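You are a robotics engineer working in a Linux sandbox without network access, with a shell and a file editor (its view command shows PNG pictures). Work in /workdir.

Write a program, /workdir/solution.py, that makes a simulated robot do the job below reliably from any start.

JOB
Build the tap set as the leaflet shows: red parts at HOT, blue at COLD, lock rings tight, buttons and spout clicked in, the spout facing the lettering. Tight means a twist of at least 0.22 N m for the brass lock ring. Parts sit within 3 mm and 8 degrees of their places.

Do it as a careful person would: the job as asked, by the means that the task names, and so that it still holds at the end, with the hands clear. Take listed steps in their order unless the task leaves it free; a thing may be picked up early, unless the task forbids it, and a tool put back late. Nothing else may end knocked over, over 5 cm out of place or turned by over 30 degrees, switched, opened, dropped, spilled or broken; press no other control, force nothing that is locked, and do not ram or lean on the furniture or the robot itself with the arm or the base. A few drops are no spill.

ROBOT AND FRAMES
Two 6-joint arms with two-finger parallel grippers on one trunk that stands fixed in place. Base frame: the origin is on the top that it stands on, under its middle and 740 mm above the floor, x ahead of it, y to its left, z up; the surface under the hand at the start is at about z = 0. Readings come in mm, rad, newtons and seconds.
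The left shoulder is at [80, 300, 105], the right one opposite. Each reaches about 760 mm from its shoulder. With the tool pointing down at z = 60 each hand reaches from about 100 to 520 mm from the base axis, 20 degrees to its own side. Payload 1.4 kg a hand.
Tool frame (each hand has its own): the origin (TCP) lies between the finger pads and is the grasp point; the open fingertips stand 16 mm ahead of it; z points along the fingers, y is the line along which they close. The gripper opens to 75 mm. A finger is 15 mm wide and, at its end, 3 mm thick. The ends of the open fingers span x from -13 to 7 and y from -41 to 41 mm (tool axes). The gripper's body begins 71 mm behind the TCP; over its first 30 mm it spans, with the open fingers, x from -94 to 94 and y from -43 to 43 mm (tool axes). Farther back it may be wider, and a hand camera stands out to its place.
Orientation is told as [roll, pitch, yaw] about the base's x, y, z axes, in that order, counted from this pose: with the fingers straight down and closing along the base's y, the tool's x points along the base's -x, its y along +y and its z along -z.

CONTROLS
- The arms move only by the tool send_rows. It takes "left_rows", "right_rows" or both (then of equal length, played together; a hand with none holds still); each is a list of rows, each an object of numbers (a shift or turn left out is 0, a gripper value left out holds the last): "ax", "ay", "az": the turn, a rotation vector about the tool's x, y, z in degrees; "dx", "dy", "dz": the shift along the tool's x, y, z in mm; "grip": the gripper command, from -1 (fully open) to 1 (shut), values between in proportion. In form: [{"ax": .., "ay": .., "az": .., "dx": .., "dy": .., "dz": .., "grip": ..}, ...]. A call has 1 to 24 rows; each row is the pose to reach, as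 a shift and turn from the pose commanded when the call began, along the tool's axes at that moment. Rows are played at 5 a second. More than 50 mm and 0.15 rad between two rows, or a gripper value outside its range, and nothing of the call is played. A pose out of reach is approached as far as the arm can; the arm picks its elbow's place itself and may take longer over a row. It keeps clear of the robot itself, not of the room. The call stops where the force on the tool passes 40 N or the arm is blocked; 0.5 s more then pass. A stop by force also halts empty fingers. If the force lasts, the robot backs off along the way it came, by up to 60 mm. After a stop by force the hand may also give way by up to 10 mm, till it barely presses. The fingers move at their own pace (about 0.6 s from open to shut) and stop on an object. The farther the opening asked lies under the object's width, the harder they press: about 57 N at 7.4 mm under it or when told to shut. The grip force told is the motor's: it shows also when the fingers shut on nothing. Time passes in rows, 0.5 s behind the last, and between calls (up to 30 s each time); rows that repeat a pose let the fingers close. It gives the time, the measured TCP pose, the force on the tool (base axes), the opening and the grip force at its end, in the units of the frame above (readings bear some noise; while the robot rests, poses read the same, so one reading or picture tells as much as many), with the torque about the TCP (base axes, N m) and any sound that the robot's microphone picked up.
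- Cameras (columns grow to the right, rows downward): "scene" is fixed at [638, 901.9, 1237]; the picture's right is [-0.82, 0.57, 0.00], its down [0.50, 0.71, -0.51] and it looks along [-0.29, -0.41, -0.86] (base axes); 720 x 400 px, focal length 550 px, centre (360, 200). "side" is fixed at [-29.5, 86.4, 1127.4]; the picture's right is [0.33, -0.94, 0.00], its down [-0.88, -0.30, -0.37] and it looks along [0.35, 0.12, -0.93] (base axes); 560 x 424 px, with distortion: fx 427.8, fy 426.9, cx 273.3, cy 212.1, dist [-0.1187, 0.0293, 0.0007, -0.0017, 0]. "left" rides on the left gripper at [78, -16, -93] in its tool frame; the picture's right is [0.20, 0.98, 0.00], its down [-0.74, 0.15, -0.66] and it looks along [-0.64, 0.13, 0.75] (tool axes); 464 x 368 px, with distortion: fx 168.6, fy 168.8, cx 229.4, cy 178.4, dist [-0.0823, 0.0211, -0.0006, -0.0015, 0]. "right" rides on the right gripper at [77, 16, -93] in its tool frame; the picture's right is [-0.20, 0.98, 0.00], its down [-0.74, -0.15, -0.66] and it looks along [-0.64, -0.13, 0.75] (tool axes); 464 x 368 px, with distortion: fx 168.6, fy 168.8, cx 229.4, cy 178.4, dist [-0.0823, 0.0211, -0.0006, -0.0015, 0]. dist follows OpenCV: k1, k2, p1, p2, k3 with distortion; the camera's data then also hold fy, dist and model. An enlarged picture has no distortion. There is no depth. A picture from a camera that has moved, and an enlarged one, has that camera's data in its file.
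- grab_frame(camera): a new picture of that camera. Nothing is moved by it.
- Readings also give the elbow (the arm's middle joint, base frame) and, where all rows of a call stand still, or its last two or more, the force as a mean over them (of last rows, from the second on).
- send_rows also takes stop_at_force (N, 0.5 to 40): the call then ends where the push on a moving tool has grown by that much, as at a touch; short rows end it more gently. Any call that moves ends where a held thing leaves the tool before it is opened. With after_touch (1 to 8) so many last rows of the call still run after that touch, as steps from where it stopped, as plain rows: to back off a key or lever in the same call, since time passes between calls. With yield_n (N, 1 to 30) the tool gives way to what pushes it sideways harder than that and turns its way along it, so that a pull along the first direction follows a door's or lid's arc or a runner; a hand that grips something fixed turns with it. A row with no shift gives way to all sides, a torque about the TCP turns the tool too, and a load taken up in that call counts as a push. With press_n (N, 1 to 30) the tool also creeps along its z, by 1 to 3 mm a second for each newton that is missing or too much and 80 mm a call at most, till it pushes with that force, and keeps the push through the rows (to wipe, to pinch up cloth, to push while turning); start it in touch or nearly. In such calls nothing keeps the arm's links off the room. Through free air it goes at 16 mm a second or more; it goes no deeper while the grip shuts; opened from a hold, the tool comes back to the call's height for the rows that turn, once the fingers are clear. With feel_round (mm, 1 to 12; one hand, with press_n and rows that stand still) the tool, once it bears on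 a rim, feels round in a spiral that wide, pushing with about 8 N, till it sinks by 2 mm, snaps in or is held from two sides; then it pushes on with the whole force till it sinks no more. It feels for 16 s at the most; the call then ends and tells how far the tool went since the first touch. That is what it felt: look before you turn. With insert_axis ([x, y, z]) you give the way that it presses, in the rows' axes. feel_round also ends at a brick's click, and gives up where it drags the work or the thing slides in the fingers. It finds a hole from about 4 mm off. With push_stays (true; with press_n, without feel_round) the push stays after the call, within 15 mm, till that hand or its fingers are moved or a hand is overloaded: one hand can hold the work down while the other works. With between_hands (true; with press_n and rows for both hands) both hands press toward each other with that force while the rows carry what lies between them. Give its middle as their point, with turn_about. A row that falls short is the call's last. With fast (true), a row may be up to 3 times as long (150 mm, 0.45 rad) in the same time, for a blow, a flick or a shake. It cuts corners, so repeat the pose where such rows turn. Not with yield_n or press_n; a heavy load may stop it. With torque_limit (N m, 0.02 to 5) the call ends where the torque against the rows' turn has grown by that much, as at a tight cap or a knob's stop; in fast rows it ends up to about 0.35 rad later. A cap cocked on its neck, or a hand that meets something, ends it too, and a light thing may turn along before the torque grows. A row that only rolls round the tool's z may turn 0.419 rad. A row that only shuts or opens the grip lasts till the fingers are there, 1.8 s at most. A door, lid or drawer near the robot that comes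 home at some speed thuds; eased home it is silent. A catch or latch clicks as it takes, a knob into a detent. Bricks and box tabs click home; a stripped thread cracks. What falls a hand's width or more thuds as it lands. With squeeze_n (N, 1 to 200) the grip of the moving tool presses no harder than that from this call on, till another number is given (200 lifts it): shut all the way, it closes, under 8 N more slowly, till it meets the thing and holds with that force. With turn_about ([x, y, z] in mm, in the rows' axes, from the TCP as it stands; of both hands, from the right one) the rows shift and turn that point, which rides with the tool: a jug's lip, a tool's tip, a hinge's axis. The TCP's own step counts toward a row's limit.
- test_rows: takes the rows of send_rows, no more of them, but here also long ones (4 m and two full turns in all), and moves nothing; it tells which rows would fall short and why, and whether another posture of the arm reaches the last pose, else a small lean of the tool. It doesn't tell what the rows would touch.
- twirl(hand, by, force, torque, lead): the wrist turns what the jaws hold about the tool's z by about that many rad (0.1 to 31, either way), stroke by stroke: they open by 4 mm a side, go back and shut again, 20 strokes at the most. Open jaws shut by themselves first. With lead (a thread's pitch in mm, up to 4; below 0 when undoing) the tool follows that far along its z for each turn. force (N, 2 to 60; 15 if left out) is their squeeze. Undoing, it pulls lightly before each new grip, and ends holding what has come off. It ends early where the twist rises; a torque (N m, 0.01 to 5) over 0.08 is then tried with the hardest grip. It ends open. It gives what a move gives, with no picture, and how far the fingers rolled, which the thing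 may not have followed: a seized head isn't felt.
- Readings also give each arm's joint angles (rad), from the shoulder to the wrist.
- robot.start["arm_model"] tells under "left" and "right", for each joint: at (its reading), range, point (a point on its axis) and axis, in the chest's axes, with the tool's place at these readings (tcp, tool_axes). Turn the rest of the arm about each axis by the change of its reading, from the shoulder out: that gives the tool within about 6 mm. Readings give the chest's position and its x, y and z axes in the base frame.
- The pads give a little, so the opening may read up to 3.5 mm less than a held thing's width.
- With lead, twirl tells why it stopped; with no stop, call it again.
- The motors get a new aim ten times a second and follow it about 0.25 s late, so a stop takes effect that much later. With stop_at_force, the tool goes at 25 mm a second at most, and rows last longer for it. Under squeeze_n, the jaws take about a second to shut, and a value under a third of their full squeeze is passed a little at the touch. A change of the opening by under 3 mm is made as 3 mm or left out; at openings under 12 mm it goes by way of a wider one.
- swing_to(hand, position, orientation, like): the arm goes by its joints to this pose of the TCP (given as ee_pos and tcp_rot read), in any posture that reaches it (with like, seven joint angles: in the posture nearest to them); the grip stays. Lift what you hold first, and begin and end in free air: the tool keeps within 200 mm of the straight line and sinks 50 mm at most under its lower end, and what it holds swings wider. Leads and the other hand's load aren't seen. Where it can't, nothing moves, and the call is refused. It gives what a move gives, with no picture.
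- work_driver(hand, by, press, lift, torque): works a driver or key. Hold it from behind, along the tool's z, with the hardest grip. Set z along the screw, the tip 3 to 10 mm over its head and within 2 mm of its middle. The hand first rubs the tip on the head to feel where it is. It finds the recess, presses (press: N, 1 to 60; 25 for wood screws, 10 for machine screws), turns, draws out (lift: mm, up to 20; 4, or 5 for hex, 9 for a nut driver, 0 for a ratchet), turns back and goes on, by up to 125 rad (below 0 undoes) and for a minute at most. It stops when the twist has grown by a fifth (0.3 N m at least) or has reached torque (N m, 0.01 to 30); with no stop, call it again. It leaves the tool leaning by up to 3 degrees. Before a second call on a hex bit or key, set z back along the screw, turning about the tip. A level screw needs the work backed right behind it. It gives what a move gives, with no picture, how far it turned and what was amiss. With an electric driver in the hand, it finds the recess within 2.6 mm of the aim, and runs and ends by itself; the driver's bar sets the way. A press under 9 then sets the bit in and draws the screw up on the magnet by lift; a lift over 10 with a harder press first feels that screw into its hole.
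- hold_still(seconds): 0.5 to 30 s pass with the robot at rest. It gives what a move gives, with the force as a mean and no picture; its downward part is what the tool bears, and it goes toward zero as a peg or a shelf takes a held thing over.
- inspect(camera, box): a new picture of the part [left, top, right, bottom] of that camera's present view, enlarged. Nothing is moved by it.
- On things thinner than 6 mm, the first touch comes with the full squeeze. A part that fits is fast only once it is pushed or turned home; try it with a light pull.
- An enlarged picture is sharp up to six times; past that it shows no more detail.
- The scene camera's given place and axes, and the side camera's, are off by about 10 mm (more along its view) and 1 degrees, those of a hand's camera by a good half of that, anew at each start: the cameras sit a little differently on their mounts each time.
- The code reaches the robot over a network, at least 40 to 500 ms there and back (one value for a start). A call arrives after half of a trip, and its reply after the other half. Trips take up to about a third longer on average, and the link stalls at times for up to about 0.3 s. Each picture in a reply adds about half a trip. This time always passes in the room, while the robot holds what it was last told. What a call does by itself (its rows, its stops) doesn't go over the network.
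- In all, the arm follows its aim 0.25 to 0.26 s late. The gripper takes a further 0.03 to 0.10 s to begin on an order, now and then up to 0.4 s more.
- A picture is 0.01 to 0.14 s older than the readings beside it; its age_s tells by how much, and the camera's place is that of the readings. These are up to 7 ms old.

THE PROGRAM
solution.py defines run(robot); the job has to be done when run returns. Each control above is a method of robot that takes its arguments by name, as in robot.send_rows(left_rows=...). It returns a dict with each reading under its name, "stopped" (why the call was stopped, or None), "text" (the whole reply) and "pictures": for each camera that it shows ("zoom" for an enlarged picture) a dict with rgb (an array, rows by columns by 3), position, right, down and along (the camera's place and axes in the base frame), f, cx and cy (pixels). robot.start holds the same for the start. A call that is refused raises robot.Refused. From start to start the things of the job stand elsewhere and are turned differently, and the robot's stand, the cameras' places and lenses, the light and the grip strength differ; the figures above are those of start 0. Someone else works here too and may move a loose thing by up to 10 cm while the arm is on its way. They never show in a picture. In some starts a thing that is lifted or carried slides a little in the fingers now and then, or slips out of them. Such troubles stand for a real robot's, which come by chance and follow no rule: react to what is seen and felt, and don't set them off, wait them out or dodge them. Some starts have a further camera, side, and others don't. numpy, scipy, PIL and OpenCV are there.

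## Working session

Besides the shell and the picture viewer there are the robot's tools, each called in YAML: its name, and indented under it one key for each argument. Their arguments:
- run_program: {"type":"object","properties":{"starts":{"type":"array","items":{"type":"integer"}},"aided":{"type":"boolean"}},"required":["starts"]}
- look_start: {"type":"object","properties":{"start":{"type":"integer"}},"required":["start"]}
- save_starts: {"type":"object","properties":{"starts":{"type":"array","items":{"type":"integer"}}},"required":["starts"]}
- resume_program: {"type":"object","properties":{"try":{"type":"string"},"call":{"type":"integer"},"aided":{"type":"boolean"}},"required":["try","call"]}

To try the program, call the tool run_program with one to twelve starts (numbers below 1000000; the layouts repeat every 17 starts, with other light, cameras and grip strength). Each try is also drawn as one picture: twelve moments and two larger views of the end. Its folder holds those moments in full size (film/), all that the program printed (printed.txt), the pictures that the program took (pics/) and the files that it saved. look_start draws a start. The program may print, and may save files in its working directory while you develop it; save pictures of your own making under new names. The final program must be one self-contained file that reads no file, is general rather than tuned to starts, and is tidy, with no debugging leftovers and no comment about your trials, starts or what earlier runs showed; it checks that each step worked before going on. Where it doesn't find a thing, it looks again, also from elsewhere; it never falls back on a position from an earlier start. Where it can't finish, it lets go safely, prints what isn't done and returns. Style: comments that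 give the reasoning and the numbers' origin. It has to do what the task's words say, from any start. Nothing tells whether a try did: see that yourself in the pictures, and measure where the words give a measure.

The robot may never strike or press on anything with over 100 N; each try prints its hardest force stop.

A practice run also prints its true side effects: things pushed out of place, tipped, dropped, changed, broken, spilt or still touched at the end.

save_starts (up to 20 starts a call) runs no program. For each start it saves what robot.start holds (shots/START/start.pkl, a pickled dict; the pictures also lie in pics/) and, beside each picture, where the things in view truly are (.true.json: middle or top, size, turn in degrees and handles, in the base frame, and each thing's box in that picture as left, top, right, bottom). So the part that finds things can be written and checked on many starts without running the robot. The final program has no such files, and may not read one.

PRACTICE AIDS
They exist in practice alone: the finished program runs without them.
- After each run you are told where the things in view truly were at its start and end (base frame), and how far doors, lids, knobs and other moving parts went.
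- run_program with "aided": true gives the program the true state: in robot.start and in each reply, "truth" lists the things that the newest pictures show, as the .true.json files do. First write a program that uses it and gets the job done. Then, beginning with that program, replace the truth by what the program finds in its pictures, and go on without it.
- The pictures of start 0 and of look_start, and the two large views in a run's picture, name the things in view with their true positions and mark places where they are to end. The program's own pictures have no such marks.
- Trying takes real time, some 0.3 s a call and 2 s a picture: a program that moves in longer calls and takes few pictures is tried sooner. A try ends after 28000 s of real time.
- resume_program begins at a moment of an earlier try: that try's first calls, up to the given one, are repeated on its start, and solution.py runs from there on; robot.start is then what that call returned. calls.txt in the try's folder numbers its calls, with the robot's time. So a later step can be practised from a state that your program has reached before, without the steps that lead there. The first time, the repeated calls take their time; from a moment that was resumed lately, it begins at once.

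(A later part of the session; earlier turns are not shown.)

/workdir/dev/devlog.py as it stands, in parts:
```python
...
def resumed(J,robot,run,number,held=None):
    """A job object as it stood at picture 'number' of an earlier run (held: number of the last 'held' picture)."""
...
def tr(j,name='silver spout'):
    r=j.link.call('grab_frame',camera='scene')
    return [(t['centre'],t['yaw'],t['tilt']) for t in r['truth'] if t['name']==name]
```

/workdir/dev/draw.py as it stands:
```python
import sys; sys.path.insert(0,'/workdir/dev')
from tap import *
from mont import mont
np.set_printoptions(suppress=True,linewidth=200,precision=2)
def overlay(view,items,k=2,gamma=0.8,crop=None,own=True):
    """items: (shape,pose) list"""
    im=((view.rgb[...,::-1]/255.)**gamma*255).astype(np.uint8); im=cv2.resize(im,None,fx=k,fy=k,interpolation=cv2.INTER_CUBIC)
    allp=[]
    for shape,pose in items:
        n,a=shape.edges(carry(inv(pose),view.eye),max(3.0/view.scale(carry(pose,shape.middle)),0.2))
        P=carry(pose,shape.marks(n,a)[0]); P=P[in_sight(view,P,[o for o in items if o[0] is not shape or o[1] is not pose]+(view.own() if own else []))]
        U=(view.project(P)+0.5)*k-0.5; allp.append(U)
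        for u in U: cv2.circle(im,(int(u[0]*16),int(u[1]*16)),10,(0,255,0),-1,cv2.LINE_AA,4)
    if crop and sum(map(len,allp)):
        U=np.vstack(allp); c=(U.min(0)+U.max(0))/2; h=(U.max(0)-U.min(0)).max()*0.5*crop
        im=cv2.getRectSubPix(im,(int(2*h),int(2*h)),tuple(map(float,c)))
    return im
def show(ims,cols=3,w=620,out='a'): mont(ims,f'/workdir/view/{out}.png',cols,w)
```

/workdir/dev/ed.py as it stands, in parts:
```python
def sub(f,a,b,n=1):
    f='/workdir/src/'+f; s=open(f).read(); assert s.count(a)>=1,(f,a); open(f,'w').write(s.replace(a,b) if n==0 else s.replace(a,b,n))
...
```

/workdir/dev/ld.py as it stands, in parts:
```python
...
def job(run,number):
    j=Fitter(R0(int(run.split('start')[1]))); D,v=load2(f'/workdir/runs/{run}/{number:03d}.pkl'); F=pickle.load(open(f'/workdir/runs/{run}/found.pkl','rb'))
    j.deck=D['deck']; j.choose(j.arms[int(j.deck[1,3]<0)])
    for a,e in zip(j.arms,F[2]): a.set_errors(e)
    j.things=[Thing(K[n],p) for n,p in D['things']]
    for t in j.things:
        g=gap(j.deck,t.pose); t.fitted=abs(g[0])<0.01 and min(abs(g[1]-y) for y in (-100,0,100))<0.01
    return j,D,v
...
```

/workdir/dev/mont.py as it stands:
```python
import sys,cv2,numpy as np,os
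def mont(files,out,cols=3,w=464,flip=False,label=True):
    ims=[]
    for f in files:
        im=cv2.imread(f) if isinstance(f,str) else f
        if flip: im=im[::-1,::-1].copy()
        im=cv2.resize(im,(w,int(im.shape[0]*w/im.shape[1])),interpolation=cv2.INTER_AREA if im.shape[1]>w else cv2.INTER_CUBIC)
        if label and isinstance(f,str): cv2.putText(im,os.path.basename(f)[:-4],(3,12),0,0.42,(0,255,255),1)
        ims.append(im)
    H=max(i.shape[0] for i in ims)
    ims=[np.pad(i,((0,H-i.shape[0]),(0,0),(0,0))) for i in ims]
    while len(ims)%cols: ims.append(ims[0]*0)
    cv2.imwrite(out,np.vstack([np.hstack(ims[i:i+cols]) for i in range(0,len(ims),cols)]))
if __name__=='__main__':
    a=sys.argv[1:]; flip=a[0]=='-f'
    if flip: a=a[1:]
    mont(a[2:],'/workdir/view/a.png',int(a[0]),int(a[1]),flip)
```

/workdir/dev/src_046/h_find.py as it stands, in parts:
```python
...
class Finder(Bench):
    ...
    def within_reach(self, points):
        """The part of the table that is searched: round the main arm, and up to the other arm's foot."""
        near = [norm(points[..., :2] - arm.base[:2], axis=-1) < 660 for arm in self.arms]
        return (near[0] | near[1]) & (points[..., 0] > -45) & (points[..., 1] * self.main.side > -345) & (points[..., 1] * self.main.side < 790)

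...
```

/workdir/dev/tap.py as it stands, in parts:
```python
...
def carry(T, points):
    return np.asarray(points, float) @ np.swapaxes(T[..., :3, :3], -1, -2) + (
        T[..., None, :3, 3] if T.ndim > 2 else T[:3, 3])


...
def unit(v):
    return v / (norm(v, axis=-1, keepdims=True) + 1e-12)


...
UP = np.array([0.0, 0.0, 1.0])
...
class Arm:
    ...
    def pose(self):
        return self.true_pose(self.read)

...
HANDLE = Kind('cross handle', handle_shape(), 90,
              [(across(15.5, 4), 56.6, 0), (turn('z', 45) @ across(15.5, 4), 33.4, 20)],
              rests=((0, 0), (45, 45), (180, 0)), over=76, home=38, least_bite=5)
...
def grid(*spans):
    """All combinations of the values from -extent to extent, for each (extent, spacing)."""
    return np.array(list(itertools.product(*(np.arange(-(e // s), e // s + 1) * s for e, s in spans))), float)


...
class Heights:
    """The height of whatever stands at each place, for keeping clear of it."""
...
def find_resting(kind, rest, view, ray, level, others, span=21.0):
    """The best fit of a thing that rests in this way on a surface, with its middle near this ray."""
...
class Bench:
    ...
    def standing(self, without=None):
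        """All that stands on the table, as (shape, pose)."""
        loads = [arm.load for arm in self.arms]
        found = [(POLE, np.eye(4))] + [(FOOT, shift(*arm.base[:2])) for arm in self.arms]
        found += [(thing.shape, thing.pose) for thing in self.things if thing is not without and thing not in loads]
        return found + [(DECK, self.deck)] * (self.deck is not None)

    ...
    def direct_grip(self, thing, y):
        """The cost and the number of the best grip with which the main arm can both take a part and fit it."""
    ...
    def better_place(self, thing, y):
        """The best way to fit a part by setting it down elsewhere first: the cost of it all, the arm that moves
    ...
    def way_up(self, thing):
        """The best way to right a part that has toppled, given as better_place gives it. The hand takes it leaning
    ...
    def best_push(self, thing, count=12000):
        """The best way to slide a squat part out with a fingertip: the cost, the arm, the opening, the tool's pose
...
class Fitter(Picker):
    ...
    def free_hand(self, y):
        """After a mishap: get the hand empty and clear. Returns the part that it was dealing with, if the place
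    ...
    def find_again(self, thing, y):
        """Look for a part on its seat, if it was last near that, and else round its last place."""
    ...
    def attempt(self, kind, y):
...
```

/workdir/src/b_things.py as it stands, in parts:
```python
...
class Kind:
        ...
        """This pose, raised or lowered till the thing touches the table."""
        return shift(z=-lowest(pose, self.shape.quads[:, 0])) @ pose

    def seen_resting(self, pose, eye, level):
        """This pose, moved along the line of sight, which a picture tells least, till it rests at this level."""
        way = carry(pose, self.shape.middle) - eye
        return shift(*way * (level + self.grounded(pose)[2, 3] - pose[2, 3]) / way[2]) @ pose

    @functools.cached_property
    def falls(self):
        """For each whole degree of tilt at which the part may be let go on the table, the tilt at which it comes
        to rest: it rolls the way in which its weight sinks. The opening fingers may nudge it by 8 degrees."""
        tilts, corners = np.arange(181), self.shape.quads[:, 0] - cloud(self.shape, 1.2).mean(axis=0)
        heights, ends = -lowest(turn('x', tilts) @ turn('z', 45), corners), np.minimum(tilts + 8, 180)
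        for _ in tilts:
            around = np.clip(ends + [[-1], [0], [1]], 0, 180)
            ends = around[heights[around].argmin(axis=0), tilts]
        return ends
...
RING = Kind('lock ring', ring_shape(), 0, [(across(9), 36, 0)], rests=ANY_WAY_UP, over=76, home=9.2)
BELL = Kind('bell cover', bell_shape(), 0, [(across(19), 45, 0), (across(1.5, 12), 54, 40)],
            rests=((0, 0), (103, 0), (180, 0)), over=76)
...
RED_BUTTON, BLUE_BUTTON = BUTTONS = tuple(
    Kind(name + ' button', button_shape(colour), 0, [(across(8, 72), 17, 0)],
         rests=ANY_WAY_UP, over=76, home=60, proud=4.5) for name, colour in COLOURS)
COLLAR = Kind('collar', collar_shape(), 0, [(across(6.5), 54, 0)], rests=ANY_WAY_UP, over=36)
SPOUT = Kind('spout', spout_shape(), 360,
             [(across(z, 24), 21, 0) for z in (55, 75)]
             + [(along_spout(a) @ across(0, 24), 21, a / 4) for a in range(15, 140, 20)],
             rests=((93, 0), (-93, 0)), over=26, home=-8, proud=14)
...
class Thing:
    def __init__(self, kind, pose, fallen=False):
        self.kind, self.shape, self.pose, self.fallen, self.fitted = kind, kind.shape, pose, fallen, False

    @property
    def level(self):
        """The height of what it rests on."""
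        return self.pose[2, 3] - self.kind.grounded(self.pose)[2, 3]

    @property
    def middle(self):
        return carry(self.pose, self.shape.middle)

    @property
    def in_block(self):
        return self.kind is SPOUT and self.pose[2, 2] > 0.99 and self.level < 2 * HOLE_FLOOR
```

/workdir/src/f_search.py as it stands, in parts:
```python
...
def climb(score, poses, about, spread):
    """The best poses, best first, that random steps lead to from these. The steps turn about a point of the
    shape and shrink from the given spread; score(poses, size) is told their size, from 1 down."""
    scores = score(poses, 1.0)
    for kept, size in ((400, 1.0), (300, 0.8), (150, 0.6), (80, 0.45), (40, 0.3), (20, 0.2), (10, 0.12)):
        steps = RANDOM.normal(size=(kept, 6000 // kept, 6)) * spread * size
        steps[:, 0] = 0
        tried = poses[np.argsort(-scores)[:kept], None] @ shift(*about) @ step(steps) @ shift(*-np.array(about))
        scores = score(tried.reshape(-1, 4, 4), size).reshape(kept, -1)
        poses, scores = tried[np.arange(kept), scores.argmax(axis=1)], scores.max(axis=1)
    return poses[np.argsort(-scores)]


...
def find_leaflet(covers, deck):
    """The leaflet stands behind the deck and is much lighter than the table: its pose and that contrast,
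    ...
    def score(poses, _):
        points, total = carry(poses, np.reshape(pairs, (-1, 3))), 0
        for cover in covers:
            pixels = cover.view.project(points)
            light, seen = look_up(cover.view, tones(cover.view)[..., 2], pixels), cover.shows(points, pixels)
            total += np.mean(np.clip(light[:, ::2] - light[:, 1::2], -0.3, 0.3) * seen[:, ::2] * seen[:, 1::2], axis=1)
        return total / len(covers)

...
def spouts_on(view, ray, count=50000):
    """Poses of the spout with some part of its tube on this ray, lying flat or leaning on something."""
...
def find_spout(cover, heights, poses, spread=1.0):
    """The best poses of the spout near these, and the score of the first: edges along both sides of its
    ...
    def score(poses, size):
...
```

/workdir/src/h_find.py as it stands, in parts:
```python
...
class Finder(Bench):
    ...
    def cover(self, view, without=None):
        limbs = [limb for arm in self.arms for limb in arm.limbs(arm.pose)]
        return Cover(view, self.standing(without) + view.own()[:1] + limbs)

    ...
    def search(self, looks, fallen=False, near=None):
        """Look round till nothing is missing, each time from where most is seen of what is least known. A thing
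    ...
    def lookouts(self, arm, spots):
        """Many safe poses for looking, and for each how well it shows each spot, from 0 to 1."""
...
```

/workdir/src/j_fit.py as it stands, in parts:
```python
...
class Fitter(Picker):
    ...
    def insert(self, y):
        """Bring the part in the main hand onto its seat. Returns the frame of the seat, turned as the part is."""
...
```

View /workdir/view/a.png

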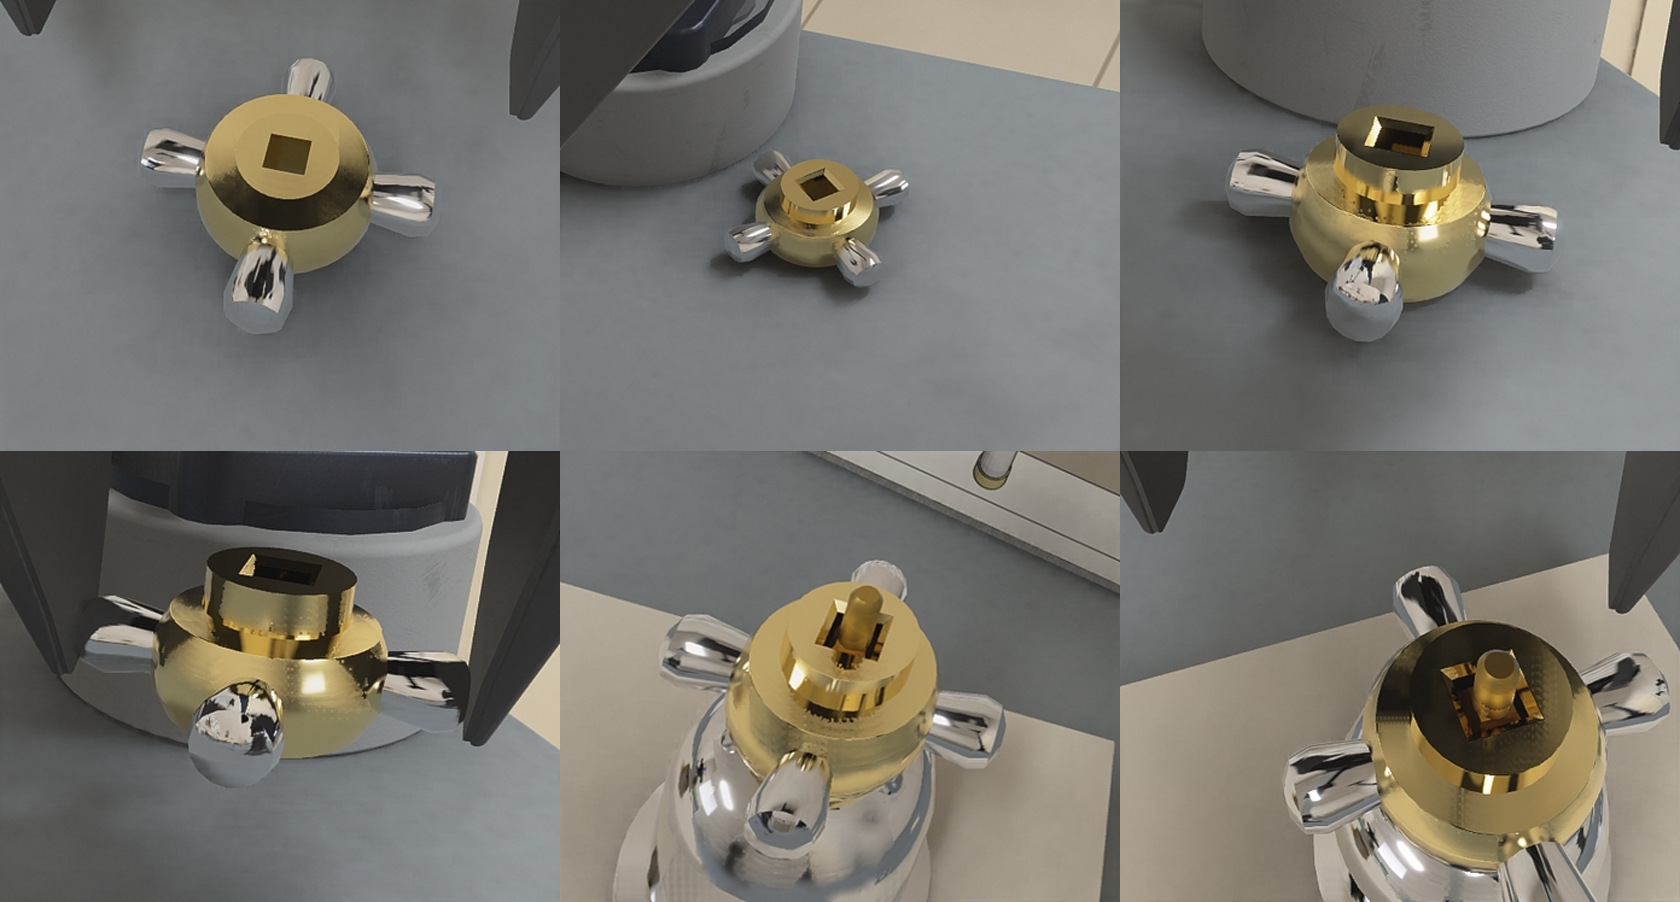

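```bash
cd /workdir; cat dev/ed.py; cat > /tmp/h2.py <<'E'
import sys; sys.path.insert(0,'/workdir/dev')
from ld import *
for n in (127,334,335,336):
    j,D,v=job('067_start3012',n)
    ray=unit(carry(D['pose'],HANDLE.shape.middle)-v.eye)
    others=[o for o in D['standing'] if o[0] is not HANDLE.shape]
    if n!=336: print(n,[round(find_resting(HANDLE,r,v,ray,0.0,others).quality,2) for r in HANDLE.rests])
E
python3 /tmp/h2.py; grep -n "fallen\|\.lost" src/*.py | cut -c1-170; grep -n " 98[0-9]\.\| 97[5-9]\.\| 111[0-9]\." runs/067_start3012/calls.txt; grep " 98[0-5] \| 97[0-9] " runs/067_start3012/moves.txt | cut -c1-200
```

```text
def sub(f,a,b,n=1):
    f='/workdir/src/'+f; s=open(f).read(); assert s.count(a)>=1,(f,a); open(f,'w').write(s.replace(a,b) if n==0 else s.replace(a,b,n))
def between(f,a,b,new):
    f='/workdir/src/'+f; s=open(f).read(); i=s.index(a); j=s.index(b,i) if b else len(s); open(f,'w').write(s[:i]+new+s[j:])
127 [np.float64(0.69), np.float64(0.32), np.float64(0.4)]
334 [np.float64(0.47), np.float64(0.34), np.float64(0.64)]
335 [np.float64(0.45), np.float64(0.31), np.float64(0.71)]
src/b_things.py:204:    def __init__(self, kind, pose, fallen=False):
src/b_things.py:205:        self.kind, self.shape, self.pose, self.fallen, self.fitted = kind, kind.shape, pose, fallen, False
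src/g_bench.py:48:        self.lost = []             # things that are no longer where they were, but may still be near there
src/g_bench.py:80:        return Heights(self.standing(without) + body + [(thing.shape, thing.pose) for thing in self.lost])
src/h_find.py:139:    def search(self, looks, fallen=False, near=None):
src/h_find.py:141:        that was lost is first looked for near its last place; if it has fallen, it may lie any way up, and also
src/h_find.py:156:                for place in self.scan(arm, fallen):
src/h_find.py:158:        self.lost = [thing for thing in self.lost if thing.kind in self.missing()]
src/h_find.py:177:    def scan(self, arm, fallen):
src/h_find.py:186:        for level in (0.0, DECK_HEIGHT, BLOCK.shape.high[2]) if fallen else (0.0,):
src/h_find.py:194:                if self.identify(arm, view, unit(ground[at] - view.eye), level, fallen):
src/h_find.py:242:    def identify(self, arm, wide, ray, level, fallen):
src/h_find.py:253:                for kind in kinds for rest in kind.rests[:None if fallen else 1]]
src/h_find.py:254:        return self.accept(view, fits, level, fallen) or self.see_lying(arm, wide, ray)
src/h_find.py:256:    def accept(self, view, fits, level, fallen=False):
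src/h_find.py:264:                self.things.append(Thing(kind, kind.seen_resting(fit.pose, view.eye, level), fallen))
src/h_find.py:274:        self.lost += gone
src/h_find.py:279:        for looks, fallen in ((0, False), (8, False), (8, True)):
src/h_find.py:280:            self.search(looks, fallen)
src/i_work.py:30:        elif thing.kind is not SPOUT and thing.fallen:      # from afar, one way up may pass for another
596:596 975.3 s send_rows
597:597 976.6 s send_rows
598:598 978.5 s send_rows
599:599 978.7 s inspect
600:600 980.7 s test_rows
601:601 983.0 s send_rows
602:602 983.9 s swing_to
603:603 984.8 s swing_to
604:604 985.7 s swing_to
605:605 986.8 s send_rows
606:606 988.0 s send_rows
701:701 1111.6 s send_rows
702:702 1112.5 s send_rows
703:703 1112.6 s grab_frame
704:704 1113.3 s inspect
705:705 1113.6 s inspect
706:706 1114.8 s test_rows
 971 l settle go_in 8 at [138.   36.2  58.5] q [-71.   4. 101.  69.  -3. -28.] cmd-read [-0.03 -0.17  0.37 -0.02  0.23  0.15] F [ 0.8 -2.5  0.8]
 973 l settle go_in 8 at [136.   37.   57.1] q [-71.   4. 101.  69.  -3. -28.] cmd-read [ 0.17 -0.44  0.41 -0.09  0.15  0.19] F [ 0.  -0.2 -0.2]
 975 l glide reach 6 at [140.9  34.8  23.2] q [-70.   7. 105.  61.  -3. -27.] cmd-read [ 0.09  0.04  0.73 -0.53  0.18  0.25] F [-0.1 -0.2  1.4]
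 978 l glide lift 6 at [140.3  36.6  54.7] q [-70.   5. 100.  69.  -3. -27.] cmd-read [ 0.13 -1.04 -0.47  0.53  0.14  0.16] F [ 0.  -0.9 -1.7]
 984 l follow route 10 at [309.7 136.4 162.7] q [-30.   7.  73.  92.  -3. -26.] cmd-read [ 4.2   5.94 -4.63  1.32 -0.03  0.43] F [ 0.8  0.  -0.3]
```

save_starts:
  starts: [3012]

```text
shots/3012: start.pkl, pics/000_scene.true.json, pics/000_right.true.json, pics/000_left.true.json, pics/000_side.true.json
```

```bash
cd /workdir; cat > /tmp/e1.py <<'E'
import sys; sys.path.insert(0,'/workdir/dev')
from ed import *
sub('h_find.py',"""            self.search(looks, fallen)
            found""","""            self.search(looks, fallen or bool(self.lost))      # a part that has slipped out can roll 300 mm away
            found""")
sub('b_things.py',"""    @functools.cached_property
    def grips(self):""","""    @property
    @functools.lru_cache(2)      # they take some 40 MB for each kind
    def grips(self):""")
sub('f_search.py',"    scores = score(poses, 1.0)\n","    scores = np.concatenate([score(part, 1.0) for part in np.array_split(poses, len(poses) // 6000 + 1)])\n")
E
python3 /tmp/e1.py; python3 dev/build.py; cat > /tmp/m1.py <<'E'
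import sys,tracemalloc,time; sys.path.insert(0,'/workdir/dev')
from ld import *
j,D,v=job('067_start3012',127)
tracemalloc.start()
def T(name,f):
    tracemalloc.reset_peak(); a=tracemalloc.get_traced_memory()[0]; t=time.process_time(); f(); b,p=tracemalloc.get_traced_memory(); print(name,'kept %.0f peak %.0f  %.1fs'%((b-a)/1e6,(p-a)/1e6,time.process_time()-t))
spots = grid((700, 30), (900, 30), (0, 1)); spots = spots[j.within_reach(spots)]; spots = np.vstack([spots + 8 * UP, spots + 120 * UP])
T('lookouts',lambda:j.lookouts(j.main,spots))
T('leaflet',lambda:find_leaflet([j.cover(v)]*2,j.deck))
T('spout',lambda:find_spout(j.cover(v),Heights(j.standing()),spouts_on(v,v.pose[:3,2])))
for k in (RING,BELL,RED_BUTTON,COLLAR,SPOUT): T(k.name,lambda:k.grips)
for k in (RED_BUTTON,SPOUT):
    t=[t for t in j.things if t.kind is k][0]
    T('direct',lambda:j.direct_grip(t,0)); T('better',lambda:j.better_place(t,0)); T('push',lambda:j.best_push(t)); T('wayup',lambda:j.way_up(t))
E
python3 /tmp/m1.py
```

```text
lookouts kept 9 peak 117  0.5s
leaflet kept 3 peak 48  1.1s
spout kept 49 peak 78  1.2s
lock ring kept 23 peak 64  0.5s
bell cover kept 15 peak 53  0.7s
red button kept 23 peak 111  1.1s
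collar kept -4 peak 35  0.3s
spout kept -39 peak 21  0.9s
direct kept 35 peak 111  2.5s
better kept 0 peak 76  10.2s
push kept 0 peak 10  0.1s
wayup kept 0 peak 98  6.8s
direct kept 0 peak 31  1.0s
better kept 0 peak 76  4.0s
push kept 0 peak 10  0.1s
wayup kept 0 peak 140  3.3s
```

```bash
cd /workdir; cat > solution.py <<'E'
import sys; sys.path.insert(0,'/workdir/dev')
from devlog import *
import tap
class J(Dev,Fitter): pass
@guarded
def run(robot):
    j=resumed(J,robot,'067_start3012',128,held=128)
    j.busy=j.main,j.main.load
    d=j.free_hand(-100.); j.find_again(d,-100.)
    j.attempt(HANDLE,-100.)
    print(tr(j,'gold cross handle'))
E
```

```text
(no output)
```

resume_program:
  try: "067_start3012"
  call: 602
  aided: true

```text
start 3012: the program ran to its end; ended at 1212 s after 172 calls; force stops 0; side effects: none; picture: runs/069_start3012/film.png
truly, at the start (base frame, mm): red valve middle [406.0, 212.0, 38.0], turned 127.0 degrees; silver bell cover middle [292.0, 0.0, 19.0], turned -34.0 degrees; gold cross handle middle [409.0, -98.0, 11.0], turned -110.0 degrees; blue valve middle [148.0, 221.0, 38.0], turned 67.0 degrees; silver bell cover middle [422.0, 98.0, 19.0], turned 153.0 degrees; gold cross handle middle [232.0, -191.0, 11.0], turned -39.0 degrees; gold spout collar middle [118.0, 492.0, 7.0], turned 169.0 degrees; brass lock ring middle [230.0, 620.0, 8.0], turned -41.0 degrees; red button middle [209.0, 435.0, 6.0], turned 31.0 degrees; brass lock ring middle [361.0, 636.0, 8.0], turned -96.0 degrees; blue button middle [183.0, 266.0, 6.0], turned 34.0 degrees; silver spout middle [362.0, 413.0, 44.0], turned 69.0 degrees; tap set leaflet middle [627.0, 214.0, 133.0], turned -102.0 degrees; valve block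 middle [344.0, 508.0, 13.0], turned -89.0 degrees
truly, at the end (base frame, mm): red valve middle [339.0, 350.0, 86.0], turned 90.0 degrees; silver bell cover middle [339.0, 150.0, 75.0], turned -16.0 degrees; gold cross handle middle [339.0, 350.0, 105.0], turned -89.0 degrees; blue valve middle [339.0, 150.0, 86.0], turned 90.0 degrees; silver bell cover middle [338.0, 350.0, 75.0], turned -106.0 degrees; gold cross handle middle [339.0, 150.0, 105.0], turned 0.0 degrees; gold spout collar middle [118.0, 492.0, 7.0], turned 169.0 degrees; brass lock ring middle [339.0, 150.0, 69.0], turned 180.0 degrees; red button middle [209.0, 435.0, 6.0], turned 31.0 degrees; brass lock ring middle [339.0, 350.0, 69.0], turned -154.0 degrees; blue button middle [183.0, 266.0, 6.0], turned 34.0 degrees; silver spout middle [362.0, 413.0, 44.0], turned 69.0 degrees; tap set leaflet middle [627.0, 214.0, 133.0], turned -102.0 degrees; valve block middle [344.0, 508.0, 13.0], turned -89.0 degrees
[([339.0, 350.0, 105.0], -89.0, 0), ([339.0, 150.0, 105.0], 0.0, 0)]
```

```bash
cd /workdir; grep -v " try \| seed " runs/069_start3012/log.txt | cut -c1-200; for n in 3001 3002 3006; do echo == $n; awk '/STEP spout/{f=1} f' runs/066_start$n/log.txt | grep -v " try \| seed " | cut -c1-190 | head -70; done
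```

```text
 985 MEM 99 now 99 ['_run_code', '<module>', 'g', 'run', 'resumed', 'anchor']
 989 MEM 131 now 105 ['free_hand', 'let_go', 'glide', 'aim', 'play', 'play']
 992 MEM 160 now 133 ['find_again', 'step_back', 'travel', 'route', 'plan_route', 'allows']
 996 #1 seat seat 0.64 [-0.36 -0.96  0.06 -0.    0.03 -0.08]
 996 MEM 206 now 149 ['g', 'run', 'find_again', 'look_on_seat', 'zoom_on', 'zoom']
 996 #2 on cross handle 0.20 [ 0.15  0.16 23.6   5.11  1.93 10.15]
 999 #3 seat seat 0.65 [-0.3  -0.61 -0.37  0.02  0.05 -0.02]
 999 MEM 227 now 179 ['g', 'run', 'find_again', 'look_on_seat', 'zoom_on', 'zoom']
 999 #4 on cross handle 0.20 [  0.68   0.08  22.17   2.37   2.24 -10.65]
1003 #5 seat seat 0.66 [ 0.53  1.51  0.77 -0.04 -0.14  0.3 ]
1003 #6 on cross handle 0.23 [ 0.59 -0.32 14.48 -2.8  -1.67  6.07]
1003 MEM 253 now 184 ['search', 'go_to_look', 'travel', 'route', 'plan_route', 'allows']
1009 #7 scan left [173.  70. 310.] cpu 3
1009 MEM 310 now 183 ['search', 'go_to_look', 'travel', 'route', 'plan_route', 'allows']
1016 #10 scan left [290. 343. 310.] cpu 4
1027 #19 scan left [229. 147. 320.] cpu 7
1034 #29 scan left [262. 253. 345.] cpu 9
1053 #75 scan left [ 95. 316. 266.] cpu 19
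1059 #79 scan left [192. 419. 343.] cpu 20
1073 #107 scan left [ 81. 333. 239.] cpu 27
1083 #118 scan left [266. 297. 371.] cpu 31
1083 STEP cross handle -100.00
1103 #147 scan left [294. 160. 282.] cpu 38
1103 FOUND cross handle [40.02 74.99 11.43]
1103 costs inf 677.29 inf
1103 move to [163.15 641.43  50.81] 81.78
1103 grip left cross handle [40.02 74.99 11.43] lean 38.52 opening 73.00
1108 MEM 330 now 222 ['fit', 'fetch', 'take', 'approach', 'go_over', 'set_grip']
1108 spare 1.84
1111 #150 seen cross handle 0.68 [ 3.09  0.56 -3.92 -0.34 -0.02  0.35]
1118 in [ 0.49 -0.09 -0.04  0.21 -0.07 -0.2 ]
1120 MOVED gold cross handle [42. 77. 11.] -> [40. 78. 11.] yaw 144.0 144.0 tilt 180 since 1118
1122 #151 held cross handle 0.70 [-1.64  1.21  0.8   0.45  0.21 -0.14] [-6.74  1.21 -1.62]
1136 #152 held cross handle 0.66 [-0.08 -0.    0.02 -0.14 -0.25  0.05] [-6.79  1.21 -1.56]
1158 #153 scan left [ 34. 512. 262.] cpu 45
1158 FOUND cross handle [137.44 646.78  11.39]
1158 costs 19.66 inf inf
1158 grip left cross handle [137.44 646.78  11.39] lean 8.31 opening 73.00
1162 spare 142.92
1166 #156 seen cross handle 0.68 [-2.58  1.58  2.25  0.62  0.25  0.04]
1179 in [-0.73  0.16  0.02 -0.06 -0.2  -0.11]
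1183 #157 held cross handle 0.72 [-1.72  1.09 -1.12  0.38  0.08  0.03] [ 4.67  1.09 19.22]
1194 #158 held cross handle 0.69 [ 0.19 -0.03  0.   -0.05 -0.26 -0.1 ] [ 4.48  1.06 19.24]
1194 #159 seat seat 0.67 [ 0.12 -0.01 -0.46  0.06  0.18 -0.07]
1207 low [-0.67  0.05 38.46 -0.17  0.03 -0.03] [0. 0.]
1211 #160 seat seat 0.69 [-0.47 -0.8  -0.18  0.08  0.14 -0.21]
1211 #161 on cross handle 0.69 [-0.76 -0.12  1.48 -0.05 -1.11 -0.03]
1211 confirm [-0.76 -0.12  1.48 -0.05 -1.11 -0.03]
== 3001
1269 STEP spout 0.00
1269 costs 59.46 inf inf
1269 grip right spout [412.31  -0.2   69.12] lean 18.37 opening 37
1274 spare 231.56
1280 #142 seen spout 0.66 [-7.63  1.66 -1.21 -0.29 -0.04 -8.56]
1280 costs 55.80 inf inf
1280 grip right spout [406.09  -8.54  68.69] lean 17.11 opening 37
1283 spare 186.46
1286 #143 seen spout 0.62 [ 1.9  -2.4  -7.26  0.04  0.05 -1.4 ]
1292 in [-0.18  0.06  0.35 -0.09  0.14 -0.03]
1293 MOVED valve block [337.  31.  13.] -> [340.  32.  13.] yaw -88.0 -89.0 tilt 0 since 1292
1299 #144 held spout 0.67 [ 0.6  -2.31  5.35 -1.09 -0.09 -2.99] [ 12.76  10.83 100.59]
1311 #145 held spout 0.62 [-0.27  0.17 -0.29  0.01  0.17  0.31] [ 13.03  11.1  100.79]
1311 #146 seat seat 0.76 [ 0.39 -0.59  0.1  -0.01  0.07 -0.07]
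1326 low [-1.39  0.08 13.17  0.06 -0.35  0.03] [ 0. -0.]
1332 low [ 1.03  0.87 -5.98 -0.1   0.35  0.04] [1.89 0.65]
1335 MOVED silver spout [ 303. -207.  118.] -> [ 299. -207.  115.] yaw -80.0 -80.0 tilt 4 since 1333
1337 grip right spout [ 299.63 -208.61  112.6 ] lean 11.10 opening 37
1339 spare 100.33
1342 #147 seat seat 0.62 [ 0.32 -0.22 -0.39  0.02  0.12 -0.15]
1342 #148 on spout 0.58 [-0.05 -1.81 -4.48  0.45  0.39 -1.73]
1342 TROUBLE the spout is not seen on its seat
1356 #149 seat seat 0.67 [-0.09  0.59  1.97 -0.03  0.04  0.07]
1356 #150 on spout 0.64 [-1.13  0.68  0.43  0.36  0.48  0.61]
1356 STEP spout 0.00
1356 grip right spout [ 299.7  -208.99  112.6 ] lean 16.10 opening 37
1362 spare 97.49
1366 #151 seat seat 0.67 [ 1.53 -0.43 -1.7   0.03  0.12 -0.1 ]
1366 #152 on spout 0.60 [-0.26 -0.99 -3.4   0.57  0.27 -1.79]
1376 in [ 0.02  0.43  0.33  0.03 -0.08  0.15]
1378 turn spout 10.51 8.82 0.00 [-0.23 -0.97 -3.41  0.68  0.28 -0.  ] [ -7.79   0.   107.29]
1383 MOVED silver spout [ 301. -200.  119.] -> [ 298. -199.  115.] yaw -91.0 -91.0 tilt 4 since 1382
1385 grip right spout [ 299.06 -201.59  112.6 ] lean 17.70 opening 37
1387 spare 130.83
1390 #153 seat seat 0.64 [-0.28 -0.17  0.66  0.02  0.17 -0.16]
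1390 #154 on spout 0.58 [ 1.37 -0.51 -3.14 -0.71 -0.63 -0.61]
1399 in [-0.23  0.15  0.33  0.22 -0.1  -0.1 ]
1400 turn spout 0.02 -0.42 0.00 [ 1.38 -0.49 -3.14 -0.67 -0.64 -0.  ] [ -7.82  -0.3  107.26]
1405 MOVED silver spout [ 301. -201.  118.] -> [ 298. -200.  115.] yaw -90.0 -90.0 tilt 4 since 1404
1408 grip right spout [ 299.06 -201.34  112.6 ] lean 17.70 opening 37
1410 spare 131.57
1413 #155 seat seat 0.63 [-0.58  0.94  0.72 -0.01  0.16  0.15]
1413 #156 on spout 0.62 [ 1.38  0.72  0.81  0.3  -1.1   0.99]
1421 in [ 0.3  -0.24 -0.1   0.05 -0.4  -0.08]
1422 turn spout -0.33 0.51 0.00 [ 1.39  0.69  0.81  0.23 -1.1   0.  ] [ -7.82  -0.3  107.26]
1432 press 8 [0.2 0.2 5.8] [ 0.39 -1.7  -8.83 -0.48  0.05  0.02]
1433 press 13 [-1.4 -0.8  9.9] [-0.01 -2.98 -9.54 -0.66  0.21 -0.14]
1434 press 18 [-0.4  0.7 14.3] [-0.45 -3.55 -9.94 -0.71  0.28 -0.04]
1436 >> send_rows {'heard': 'snap'}
1436 press 23 [-1.6 -0.8 18.5] [ -1.7   -3.69 -11.71  -0.89   0.74  -0.03]
1444 #157 seat seat 0.62 [-0.2  -0.23 -0.63 -0.04  0.15 -0.2 ]
1444 #158 on spout 0.59 [ 3.61  1.    0.36  0.19 -0.75  0.05]
1444 confirm [ 3.61  1.03  0.36  0.19 -0.75  0.45]
1454 #159 seat seat 0.65 [ 0.01  0.55  1.2  -0.03  0.17  0.23]
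1454 #160 on spout 0.64 [-0.1  -0.36 -1.74 -0.42  0.36  0.23]
1454 confirm [-0.1  -0.36 -1.74 -0.42  0.36  0.45]
1460 #161 seat seat 0.60 [-0.07 -1.09  0.    0.11  0.16 -0.26]
1460 #162 on cross handle 0.65 [-0.23  1.15  1.26 -1.37 -0.08 -0.31]
1460 askew -0.05
1467 #163 seat seat 0.60 [-0.6   0.13 -0.29  0.02 -0.1  -0.07]
1467 #164 on cross handle 0.58 [ 1.18 -0.59  1.44  0.74  1.1  -0.17]
1467 askew -0.10
END 161.290596297
== 3002
1354 STEP spout 0.00
1354 costs 115.60 172.53 inf
1354 grip right spout [391.57  81.5   25.3 ] lean 19.30 opening 37
1363 spare 154.04
1370 #176 seen spout 0.59 [ 1.63 -0.18 -0.05  1.75 -2.14  1.76]
1379 in [ 0.23  0.08 -0.12 -0.05 -0.16 -0.14]
1380 MOVED silver spout [390.  81.  28.] -> [390.  83.  28.] yaw -127.0 -122.0 tilt 93 since 1379
1383 #177 held spout 0.55 [-0.32  3.64  1.04  1.04  1.4   2.34] [72.06 -2.1  28.17]
1398 #178 held spout 0.57 [ 0.88  1.26  0.16  0.52 -0.15 -0.55] [72.29 -2.02 26.65]
1398 #179 seat seat 0.64 [-1.34 -1.18 -0.74  0.09 -0.06 -0.22]
1412 low [ 0.43  0.3  -5.41 -0.03 -0.12  0.01] [0. 0.]
1415 MOVED silver spout [ 357. -232.  117.] -> [ 359. -236.  115.] yaw 30.0 30.0 tilt 4 since 1413
1417 grip right spout [ 359.01 -234.64  112.6 ] lean 3.60 opening 37
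1419 spare 168.13
1426 #180 seat seat 0.68 [ 0.78 -0.95  1.07  0.06 -0.18 -0.19]
1426 #181 on spout 0.62 [ 0.42  0.92 -7.23  2.73 -1.05 -1.72]
1426 TROUBLE the spout is not seen on its seat
1444 #182 seat seat 0.71 [ 0.24  0.21  0.71  0.03 -0.15 -0.04]
1444 #183 on spout 0.54 [ 0.12 -1.61  2.35 -1.46 -0.29  0.01]
1444 STEP spout 0.00
1444 grip right spout [ 359.05 -234.62  112.6 ] lean 3.60 opening 37
1450 spare 167.46
1458 #184 seat seat 0.68 [ 0.81 -1.47  1.04  0.05 -0.21 -0.18]
1458 #185 on spout 0.62 [ 0.41  0.47 -7.04  2.66 -0.82 -1.93]
1458 TROUBLE the spout is not seen on its seat
1472 #186 seat seat 0.71 [-0.06  0.07 -0.24 -0.02 -0.12  0.12]
1472 #187 on spout 0.58 [ 1.29  0.19  2.53  1.25 -2.36  0.11]
1472 STEP spout 0.00
1472 grip right spout [ 359.03 -234.63  112.6 ] lean 3.60 opening 37
1477 spare 167.73
1483 #188 seat seat 0.76 [-0.22 -0.15  0.33  0.04 -0.32 -0.22]
1483 #189 on spout 0.65 [ 1.17 -0.04  0.52  1.08 -2.33 -0.41]
1492 in [ 0.49 -0.38  0.45  0.24 -0.15  0.09]
1494 turn spout 119.78 119.54 77.85 [ 1.17 -0.03  0.52  1.12 -2.33  0.02] [ 0.  0. 78.]
1500 MOVED silver spout [ 330. -235.  118.] -> [ 330. -240.  115.] yaw -12.0 -13.0 tilt 4 since 1499
1502 grip right spout [ 330.17 -239.    112.6 ] lean 11.10 opening 37
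1504 spare 153.72
1513 #190 seat seat 0.69 [-0.35  0.44  0.22 -0.01 -0.18  0.15]
1513 #191 on spout 0.59 [-0.8  -0.13 -1.35  1.    0.78 -1.13]
1525 in [0.18 0.54 0.   0.   0.07 0.08]
1526 turn spout 77.68 76.40 0.00 [-0.8  -0.13 -1.35  1.07  0.79 -0.01] [-0.39  0.   77.97]
1538 press 8 [0.7 0.  6.5] [-0.44 -0.43 -9.84 -0.23  0.22  0.01]
1539 press 13 [-0.2  0.2 10.1] [ -0.59  -0.52 -10.23  -0.3    0.33   0.  ]
1541 press 18 [-0.9 -0.6 13.1] [ -0.89  -0.82 -11.02  -0.3    0.33  -0.11]
1542 >> send_rows {'heard': 'snap'}
1542 press 23 [-1.  -1.2 16.6] [ -0.71  -0.53 -12.53  -0.35   0.33   0.11]
1550 #192 seat seat 0.70 [ 0.26 -0.64  0.45  0.05 -0.11 -0.06]
1550 #193 on spout 0.65 [-0.17 -0.49 -1.94 -0.75  0.76  0.13]
1550 confirm [-0.17 -0.49 -1.94 -0.75  0.76  0.42]
1555 #194 seat seat 0.63 [-1.23  0.27 -0.04  0.    0.22  0.08]
1555 #195 on cross handle 0.65 [ 0.73 -0.12  0.8   0.27  2.01 -0.18]
1555 askew -0.26
1560 #196 seat seat 0.61 [-0.02 -0.13 -0.05  0.04 -0.17 -0.02]
1560 #197 on cross handle 0.61 [ 1.27  0.1   0.87  0.17  1.38 -0.02]
1560 askew 0.01
END 190.349714546
== 3006
1203 STEP spout 0.00
1203 costs 84.16 inf inf
1203 grip right spout [426.97  47.28  18.1 ] lean 26.30 opening 37
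1207 spare 209.05
1210 #158 seen spout 0.66 [-1.33  6.34 -0.78  1.54 -0.5  -0.03]
1218 in [-0.1   0.52 -0.54  0.05 -0.04 -0.07]
1219 MOVED silver spout [425.  47.  18.] -> [424.  50.  19.] yaw -49.0 -47.0 tilt 69 since 1218
1221 #159 held spout 0.57 [ 9.52  6.82  3.36  4.15 -5.23 -1.01] [-65.75 -34.94  74.01]
1235 #160 held spout 0.57 [ 4.16 -0.62  1.5  -0.47 -2.53  0.32] [-67.87 -31.6   71.93]
1235 #161 seat seat 0.66 [-0.44 -0.36 -0.03 -0.   -0.09 -0.01]
1244 low [ 1.08  2.15 14.4   0.76 -0.33  0.13] [0. 0.]
1250 low [ 2.73  2.69 14.09  0.73 -0.08  0.09] [1.99 0.16]
1257 low [ 0.25  1.99 14.44  0.43 -0.44 -0.06] [-1.14  1.65]
1264 low [ 0.34  0.68 14.21  0.63 -0.22 -0.02] [-0.86 -1.81]
1271 low [ 3.25  3.44 14.02  0.5  -0.34 -0.  ] [0.86 1.81]
1278 low [-1.69  2.09 14.28  0.69  0.09 -0.02] [-1.99 -0.16]
1283 low [ 4.22  0.93 14.13  0.64 -0.73  0.13] [ 1.14 -1.65]
1286 #162 held spout 0.62 [ 1.23 -7.95 -0.5  -4.19 -0.43 -2.48] [-72.63 -35.12  66.45]
1286 #163 seat seat 0.72 [-0.93  0.07 -0.37 -0.01 -0.03 -0.02]
1298 low [-0.09  1.8  13.37  0.53  0.25 -0.09] [0. 0.]
1306 low [ 3.58  3.98 13.3   0.85 -0.28  0.16] [3.19 1.45]
1313 low [-2.4   4.27 13.53  0.71 -0.36 -0.1 ] [-2.85  2.03]
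1320 low [ 2.55 -1.72 13.48  0.45 -0.57 -0.16] [-0.34 -3.48]
1327 low [ 1.37  5.96 13.25  0.73 -0.23 -0.07] [0.34 3.48]
1333 low [-2.03 -0.13 13.33  0.72 -0.21  0.08] [-3.19 -1.45]
1338 low [ 4.91 -0.9  13.32  0.34 -0.35  0.13] [ 2.85 -2.03]
1343 #164 held spout 0.57 [ 3.55 -3.1   0.57 -1.54 -2.31 -1.4 ] [-75.73 -33.95  63.05]
1343 #165 seat seat 0.70 [-0.7  -0.61 -0.22 -0.02 -0.04 -0.19]
1352 low [ 0.45  2.17 13.46  0.63 -0.06  0.1 ] [0. 0.]
1359 low [ 2.81  3.88 13.14  0.65 -0.08 -0.05] [1.66 1.12]
1366 low [ 0.86  2.47 13.48  0.38 -0.67  0.01] [-1.8   0.88]
1370 low [ 0.94  1.44 12.98  0.65 -0.35  0.06] [ 0.14 -2.  ]
1377 low [-0.08  4.55 13.2   0.95 -0.13  0.19] [-0.14  2.  ]
1384 low [-0.78  0.57 13.26  0.46 -0.43  0.18] [-1.66 -1.12]
1388 low [ 3.42  1.1  13.03  0.37 -0.43  0.08] [ 1.8  -0.88]
1394 #166 held spout 0.56 [ 1.22 -0.68  0.06 -0.54 -0.41 -0.74] [-76.68 -33.4   62.19]
1394 #167 seat seat 0.73 [-0.65 -0.29 -0.27 -0.01 -0.03 -0.09]
1402 low [-0.45  2.73 13.45  0.82 -0.23  0.49] [0. 0.]
1409 low [ 2.26  4.42 13.18  0.61 -0.31  0.17] [1.62 2.52]
1414 low [-1.71  2.35 13.44  0.62 -0.46  0.16] [-3.    0.14]
1421 low [-0.53  0.55 13.15  1.07  0.24  0.28] [ 1.37 -2.67]
1425 low [ 0.08  5.64 13.01  1.16 -0.05 -0.08] [-1.37  2.67]
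1432 low [ 1.58 -0.58 13.01  0.31 -0.6  -0.33] [-1.62 -2.52]
1439 low [ 3.93  2.77 12.9   0.89 -0.45  0.1 ] [ 3.   -0.14]
1440 TROUBLE the spout does not go onto its seat
1444 #168 held spout 0.58 [-1.83 -6.83 -2.38 -3.25  1.54 -2.78] [-79.54 -39.46  58.91]
1453 #169 held spout 0.55 [ 5.99  8.65  4.79  4.2  -4.29  1.3 ] [-77.77 -28.28  61.25]
1465 MOVED silver spout [423.  41.  22.] -> [423.  41.  18.] yaw -55.0 -55.0 tilt 70 since 1464
1467 STEP spout 0.00
1467 costs 82.03 inf inf
1467 grip right spout [424.36  45.31  17.63] lean 25.30 opening 37
1469 spare 209.83
1472 #170 seen spout 0.68 [-13.52  -3.52  -5.03  -2.12   5.66  -1.71]
1482 in [-0.7   0.43 -0.24 -0.14 -0.2  -0.08]
1485 #171 held spout 0.56 [10.11  7.51  2.81  3.75 -5.05 -1.26] [-65.37 -34.45  74.74]
1498 #172 held spout 0.59 [ 3.24 -1.36 -0.38 -1.07 -2.49  0.25] [-68.36 -32.95  73.59]
1498 #173 seat seat 0.67 [-0.44 -0.85 -0.37 -0.   -0.11 -0.05]
1506 low [-0.28  1.36 14.02  0.33 -0.03  0.05] [0. 0.]
1514 low [ 1.7   3.11 13.68  0.53 -0.18 -0.16] [1.38 1.45]
1519 low [-0.39  2.81 13.84  0.79 -0.24 -0.01] [-1.94  0.47]
1526 low [ 1.02  0.39 13.69  0.63 -0.11 -0.07] [ 0.57 -1.92]
1532 low [ 1.04  3.5  13.56  0.49 -0.37 -0.11] [-0.57  1.92]
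1538 low [ 0.27 -0.48 13.49  0.46 -0.48  0.04] [-1.38 -1.45]
1542 low [ 4.97  0.72 13.55  0.39 -0.78 -0.  ] [ 1.94 -0.47]
1548 #174 held spout 0.60 [ 1.29 -8.54 -1.34 -4.26 -0.23 -4.33] [-73.85 -37.05  68.17]
1548 #175 seat seat 0.74 [-0.79 -0.53  0.03 -0.02 -0.06 -0.12]
1558 low [ 0.08  1.53 11.34  0.52 -0.05  0.16] [0. 0.]
1567 low [ 4.5   3.7  -6.92  0.28 -0.44  0.18] [2.12 2.78]
1569 MOVED silver spout [ 311. -176.  118.] -> [ 307. -175.  115.] yaw -127.0 -128.0 tilt 4 since 1568
1571 grip right spout [ 308.42 -172.93  112.6 ] lean 11.10 opening 37
```

```bash
cd /workdir; grep -H " on spout" runs/06[0-9]*/log.txt runs/05[0-9]*/log.txt | awk '{print}' | sed 's/runs\///; s/\/log.txt//' | awk '{s=$0; gsub(/[\[\]]/," ",s); n=split(s,a," "); z=a[n-3]; if (z<-2.5||z>3) print}' | cut -c1-140; grep -H " on spout" runs/06[0-9]*/log.txt runs/05[0-9]*/log.txt | wc -l; python3 dev/mont.py 3 560 runs/066_start3002/{181,183,189}_on.jpg runs/066_start3001/{148,154,158}_on.jpg
```

```text
062_start2089:1536 #219 on spout 0.63 [ 0.76  0.27 -3.32  0.57  0.09  0.09]
062_start2106:1391 #174 on spout 0.57 [-0.54 -0.04 -3.9  -0.56  1.39 -0.62]
066_start3001:1342 #148 on spout 0.58 [-0.05 -1.81 -4.48  0.45  0.39 -1.73]
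066_start3001:1366 #152 on spout 0.60 [-0.26 -0.99 -3.4   0.57  0.27 -1.79]
066_start3001:1390 #154 on spout 0.58 [ 1.37 -0.51 -3.14 -0.71 -0.63 -0.61]
066_start3002:1426 #181 on spout 0.62 [ 0.42  0.92 -7.23  2.73 -1.05 -1.72]
066_start3002:1458 #185 on spout 0.62 [ 0.41  0.47 -7.04  2.66 -0.82 -1.93]
066_start3006:1610 #179 on spout 0.61 [-0.21  1.48 -2.57  0.66  1.15  1.49]
066_start3011:1559 #342 on spout 0.65 [-1.14 -0.12 -2.91 -0.98  1.32  0.49]
052_start51:1097 #138 on spout 0.62 [ 0.12  1.39 -2.72  0.76  0.68 -0.29]
052_start51:1127 #140 on spout 0.65 [-2.87 -0.54 -3.37 -0.03  2.19  0.54]
052_start79:1108 #138 on spout 0.53 [-0.25  3.77 -6.56  2.04  0.58  0.58]
053_start53:1430 #188 on spout 0.53 [-0.24  1.26 -3.04  0.64  0.9  -0.79]
053_start55:1151 #149 on spout 0.65 [ 1.1  -0.84 -2.68 -0.68 -1.24  3.25]
053_start60:1568 #225 on spout 0.60 [-0.62 -3.96 -4.17  0.46  0.42 -3.6 ]
053_start66:1420 #156 on spout 0.54 [ 0.85 -1.25 -2.66 -0.42  0.67 -0.49]
054_start57:1512 #151 on spout 0.62 [-1.82  0.12 -6.29 -0.31  2.12 -0.24]
054_start61:1258 #154 on spout 0.59 [ 0.61 -0.44 -3.78  1.19 -0.68 -0.34]
054_start64:1714 #165 on spout 0.67 [-0.68  0.25 -3.78 -0.07  1.37 -0.43]
054_start85:1184 #149 on spout 0.59 [-0.42 -0.19 -2.76  1.55 -0.51  0.99]
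057_start2021:1645 #183 on spout 0.60 [-1.53 -0.38 -3.42  0.34  1.61 -1.18]
131
```

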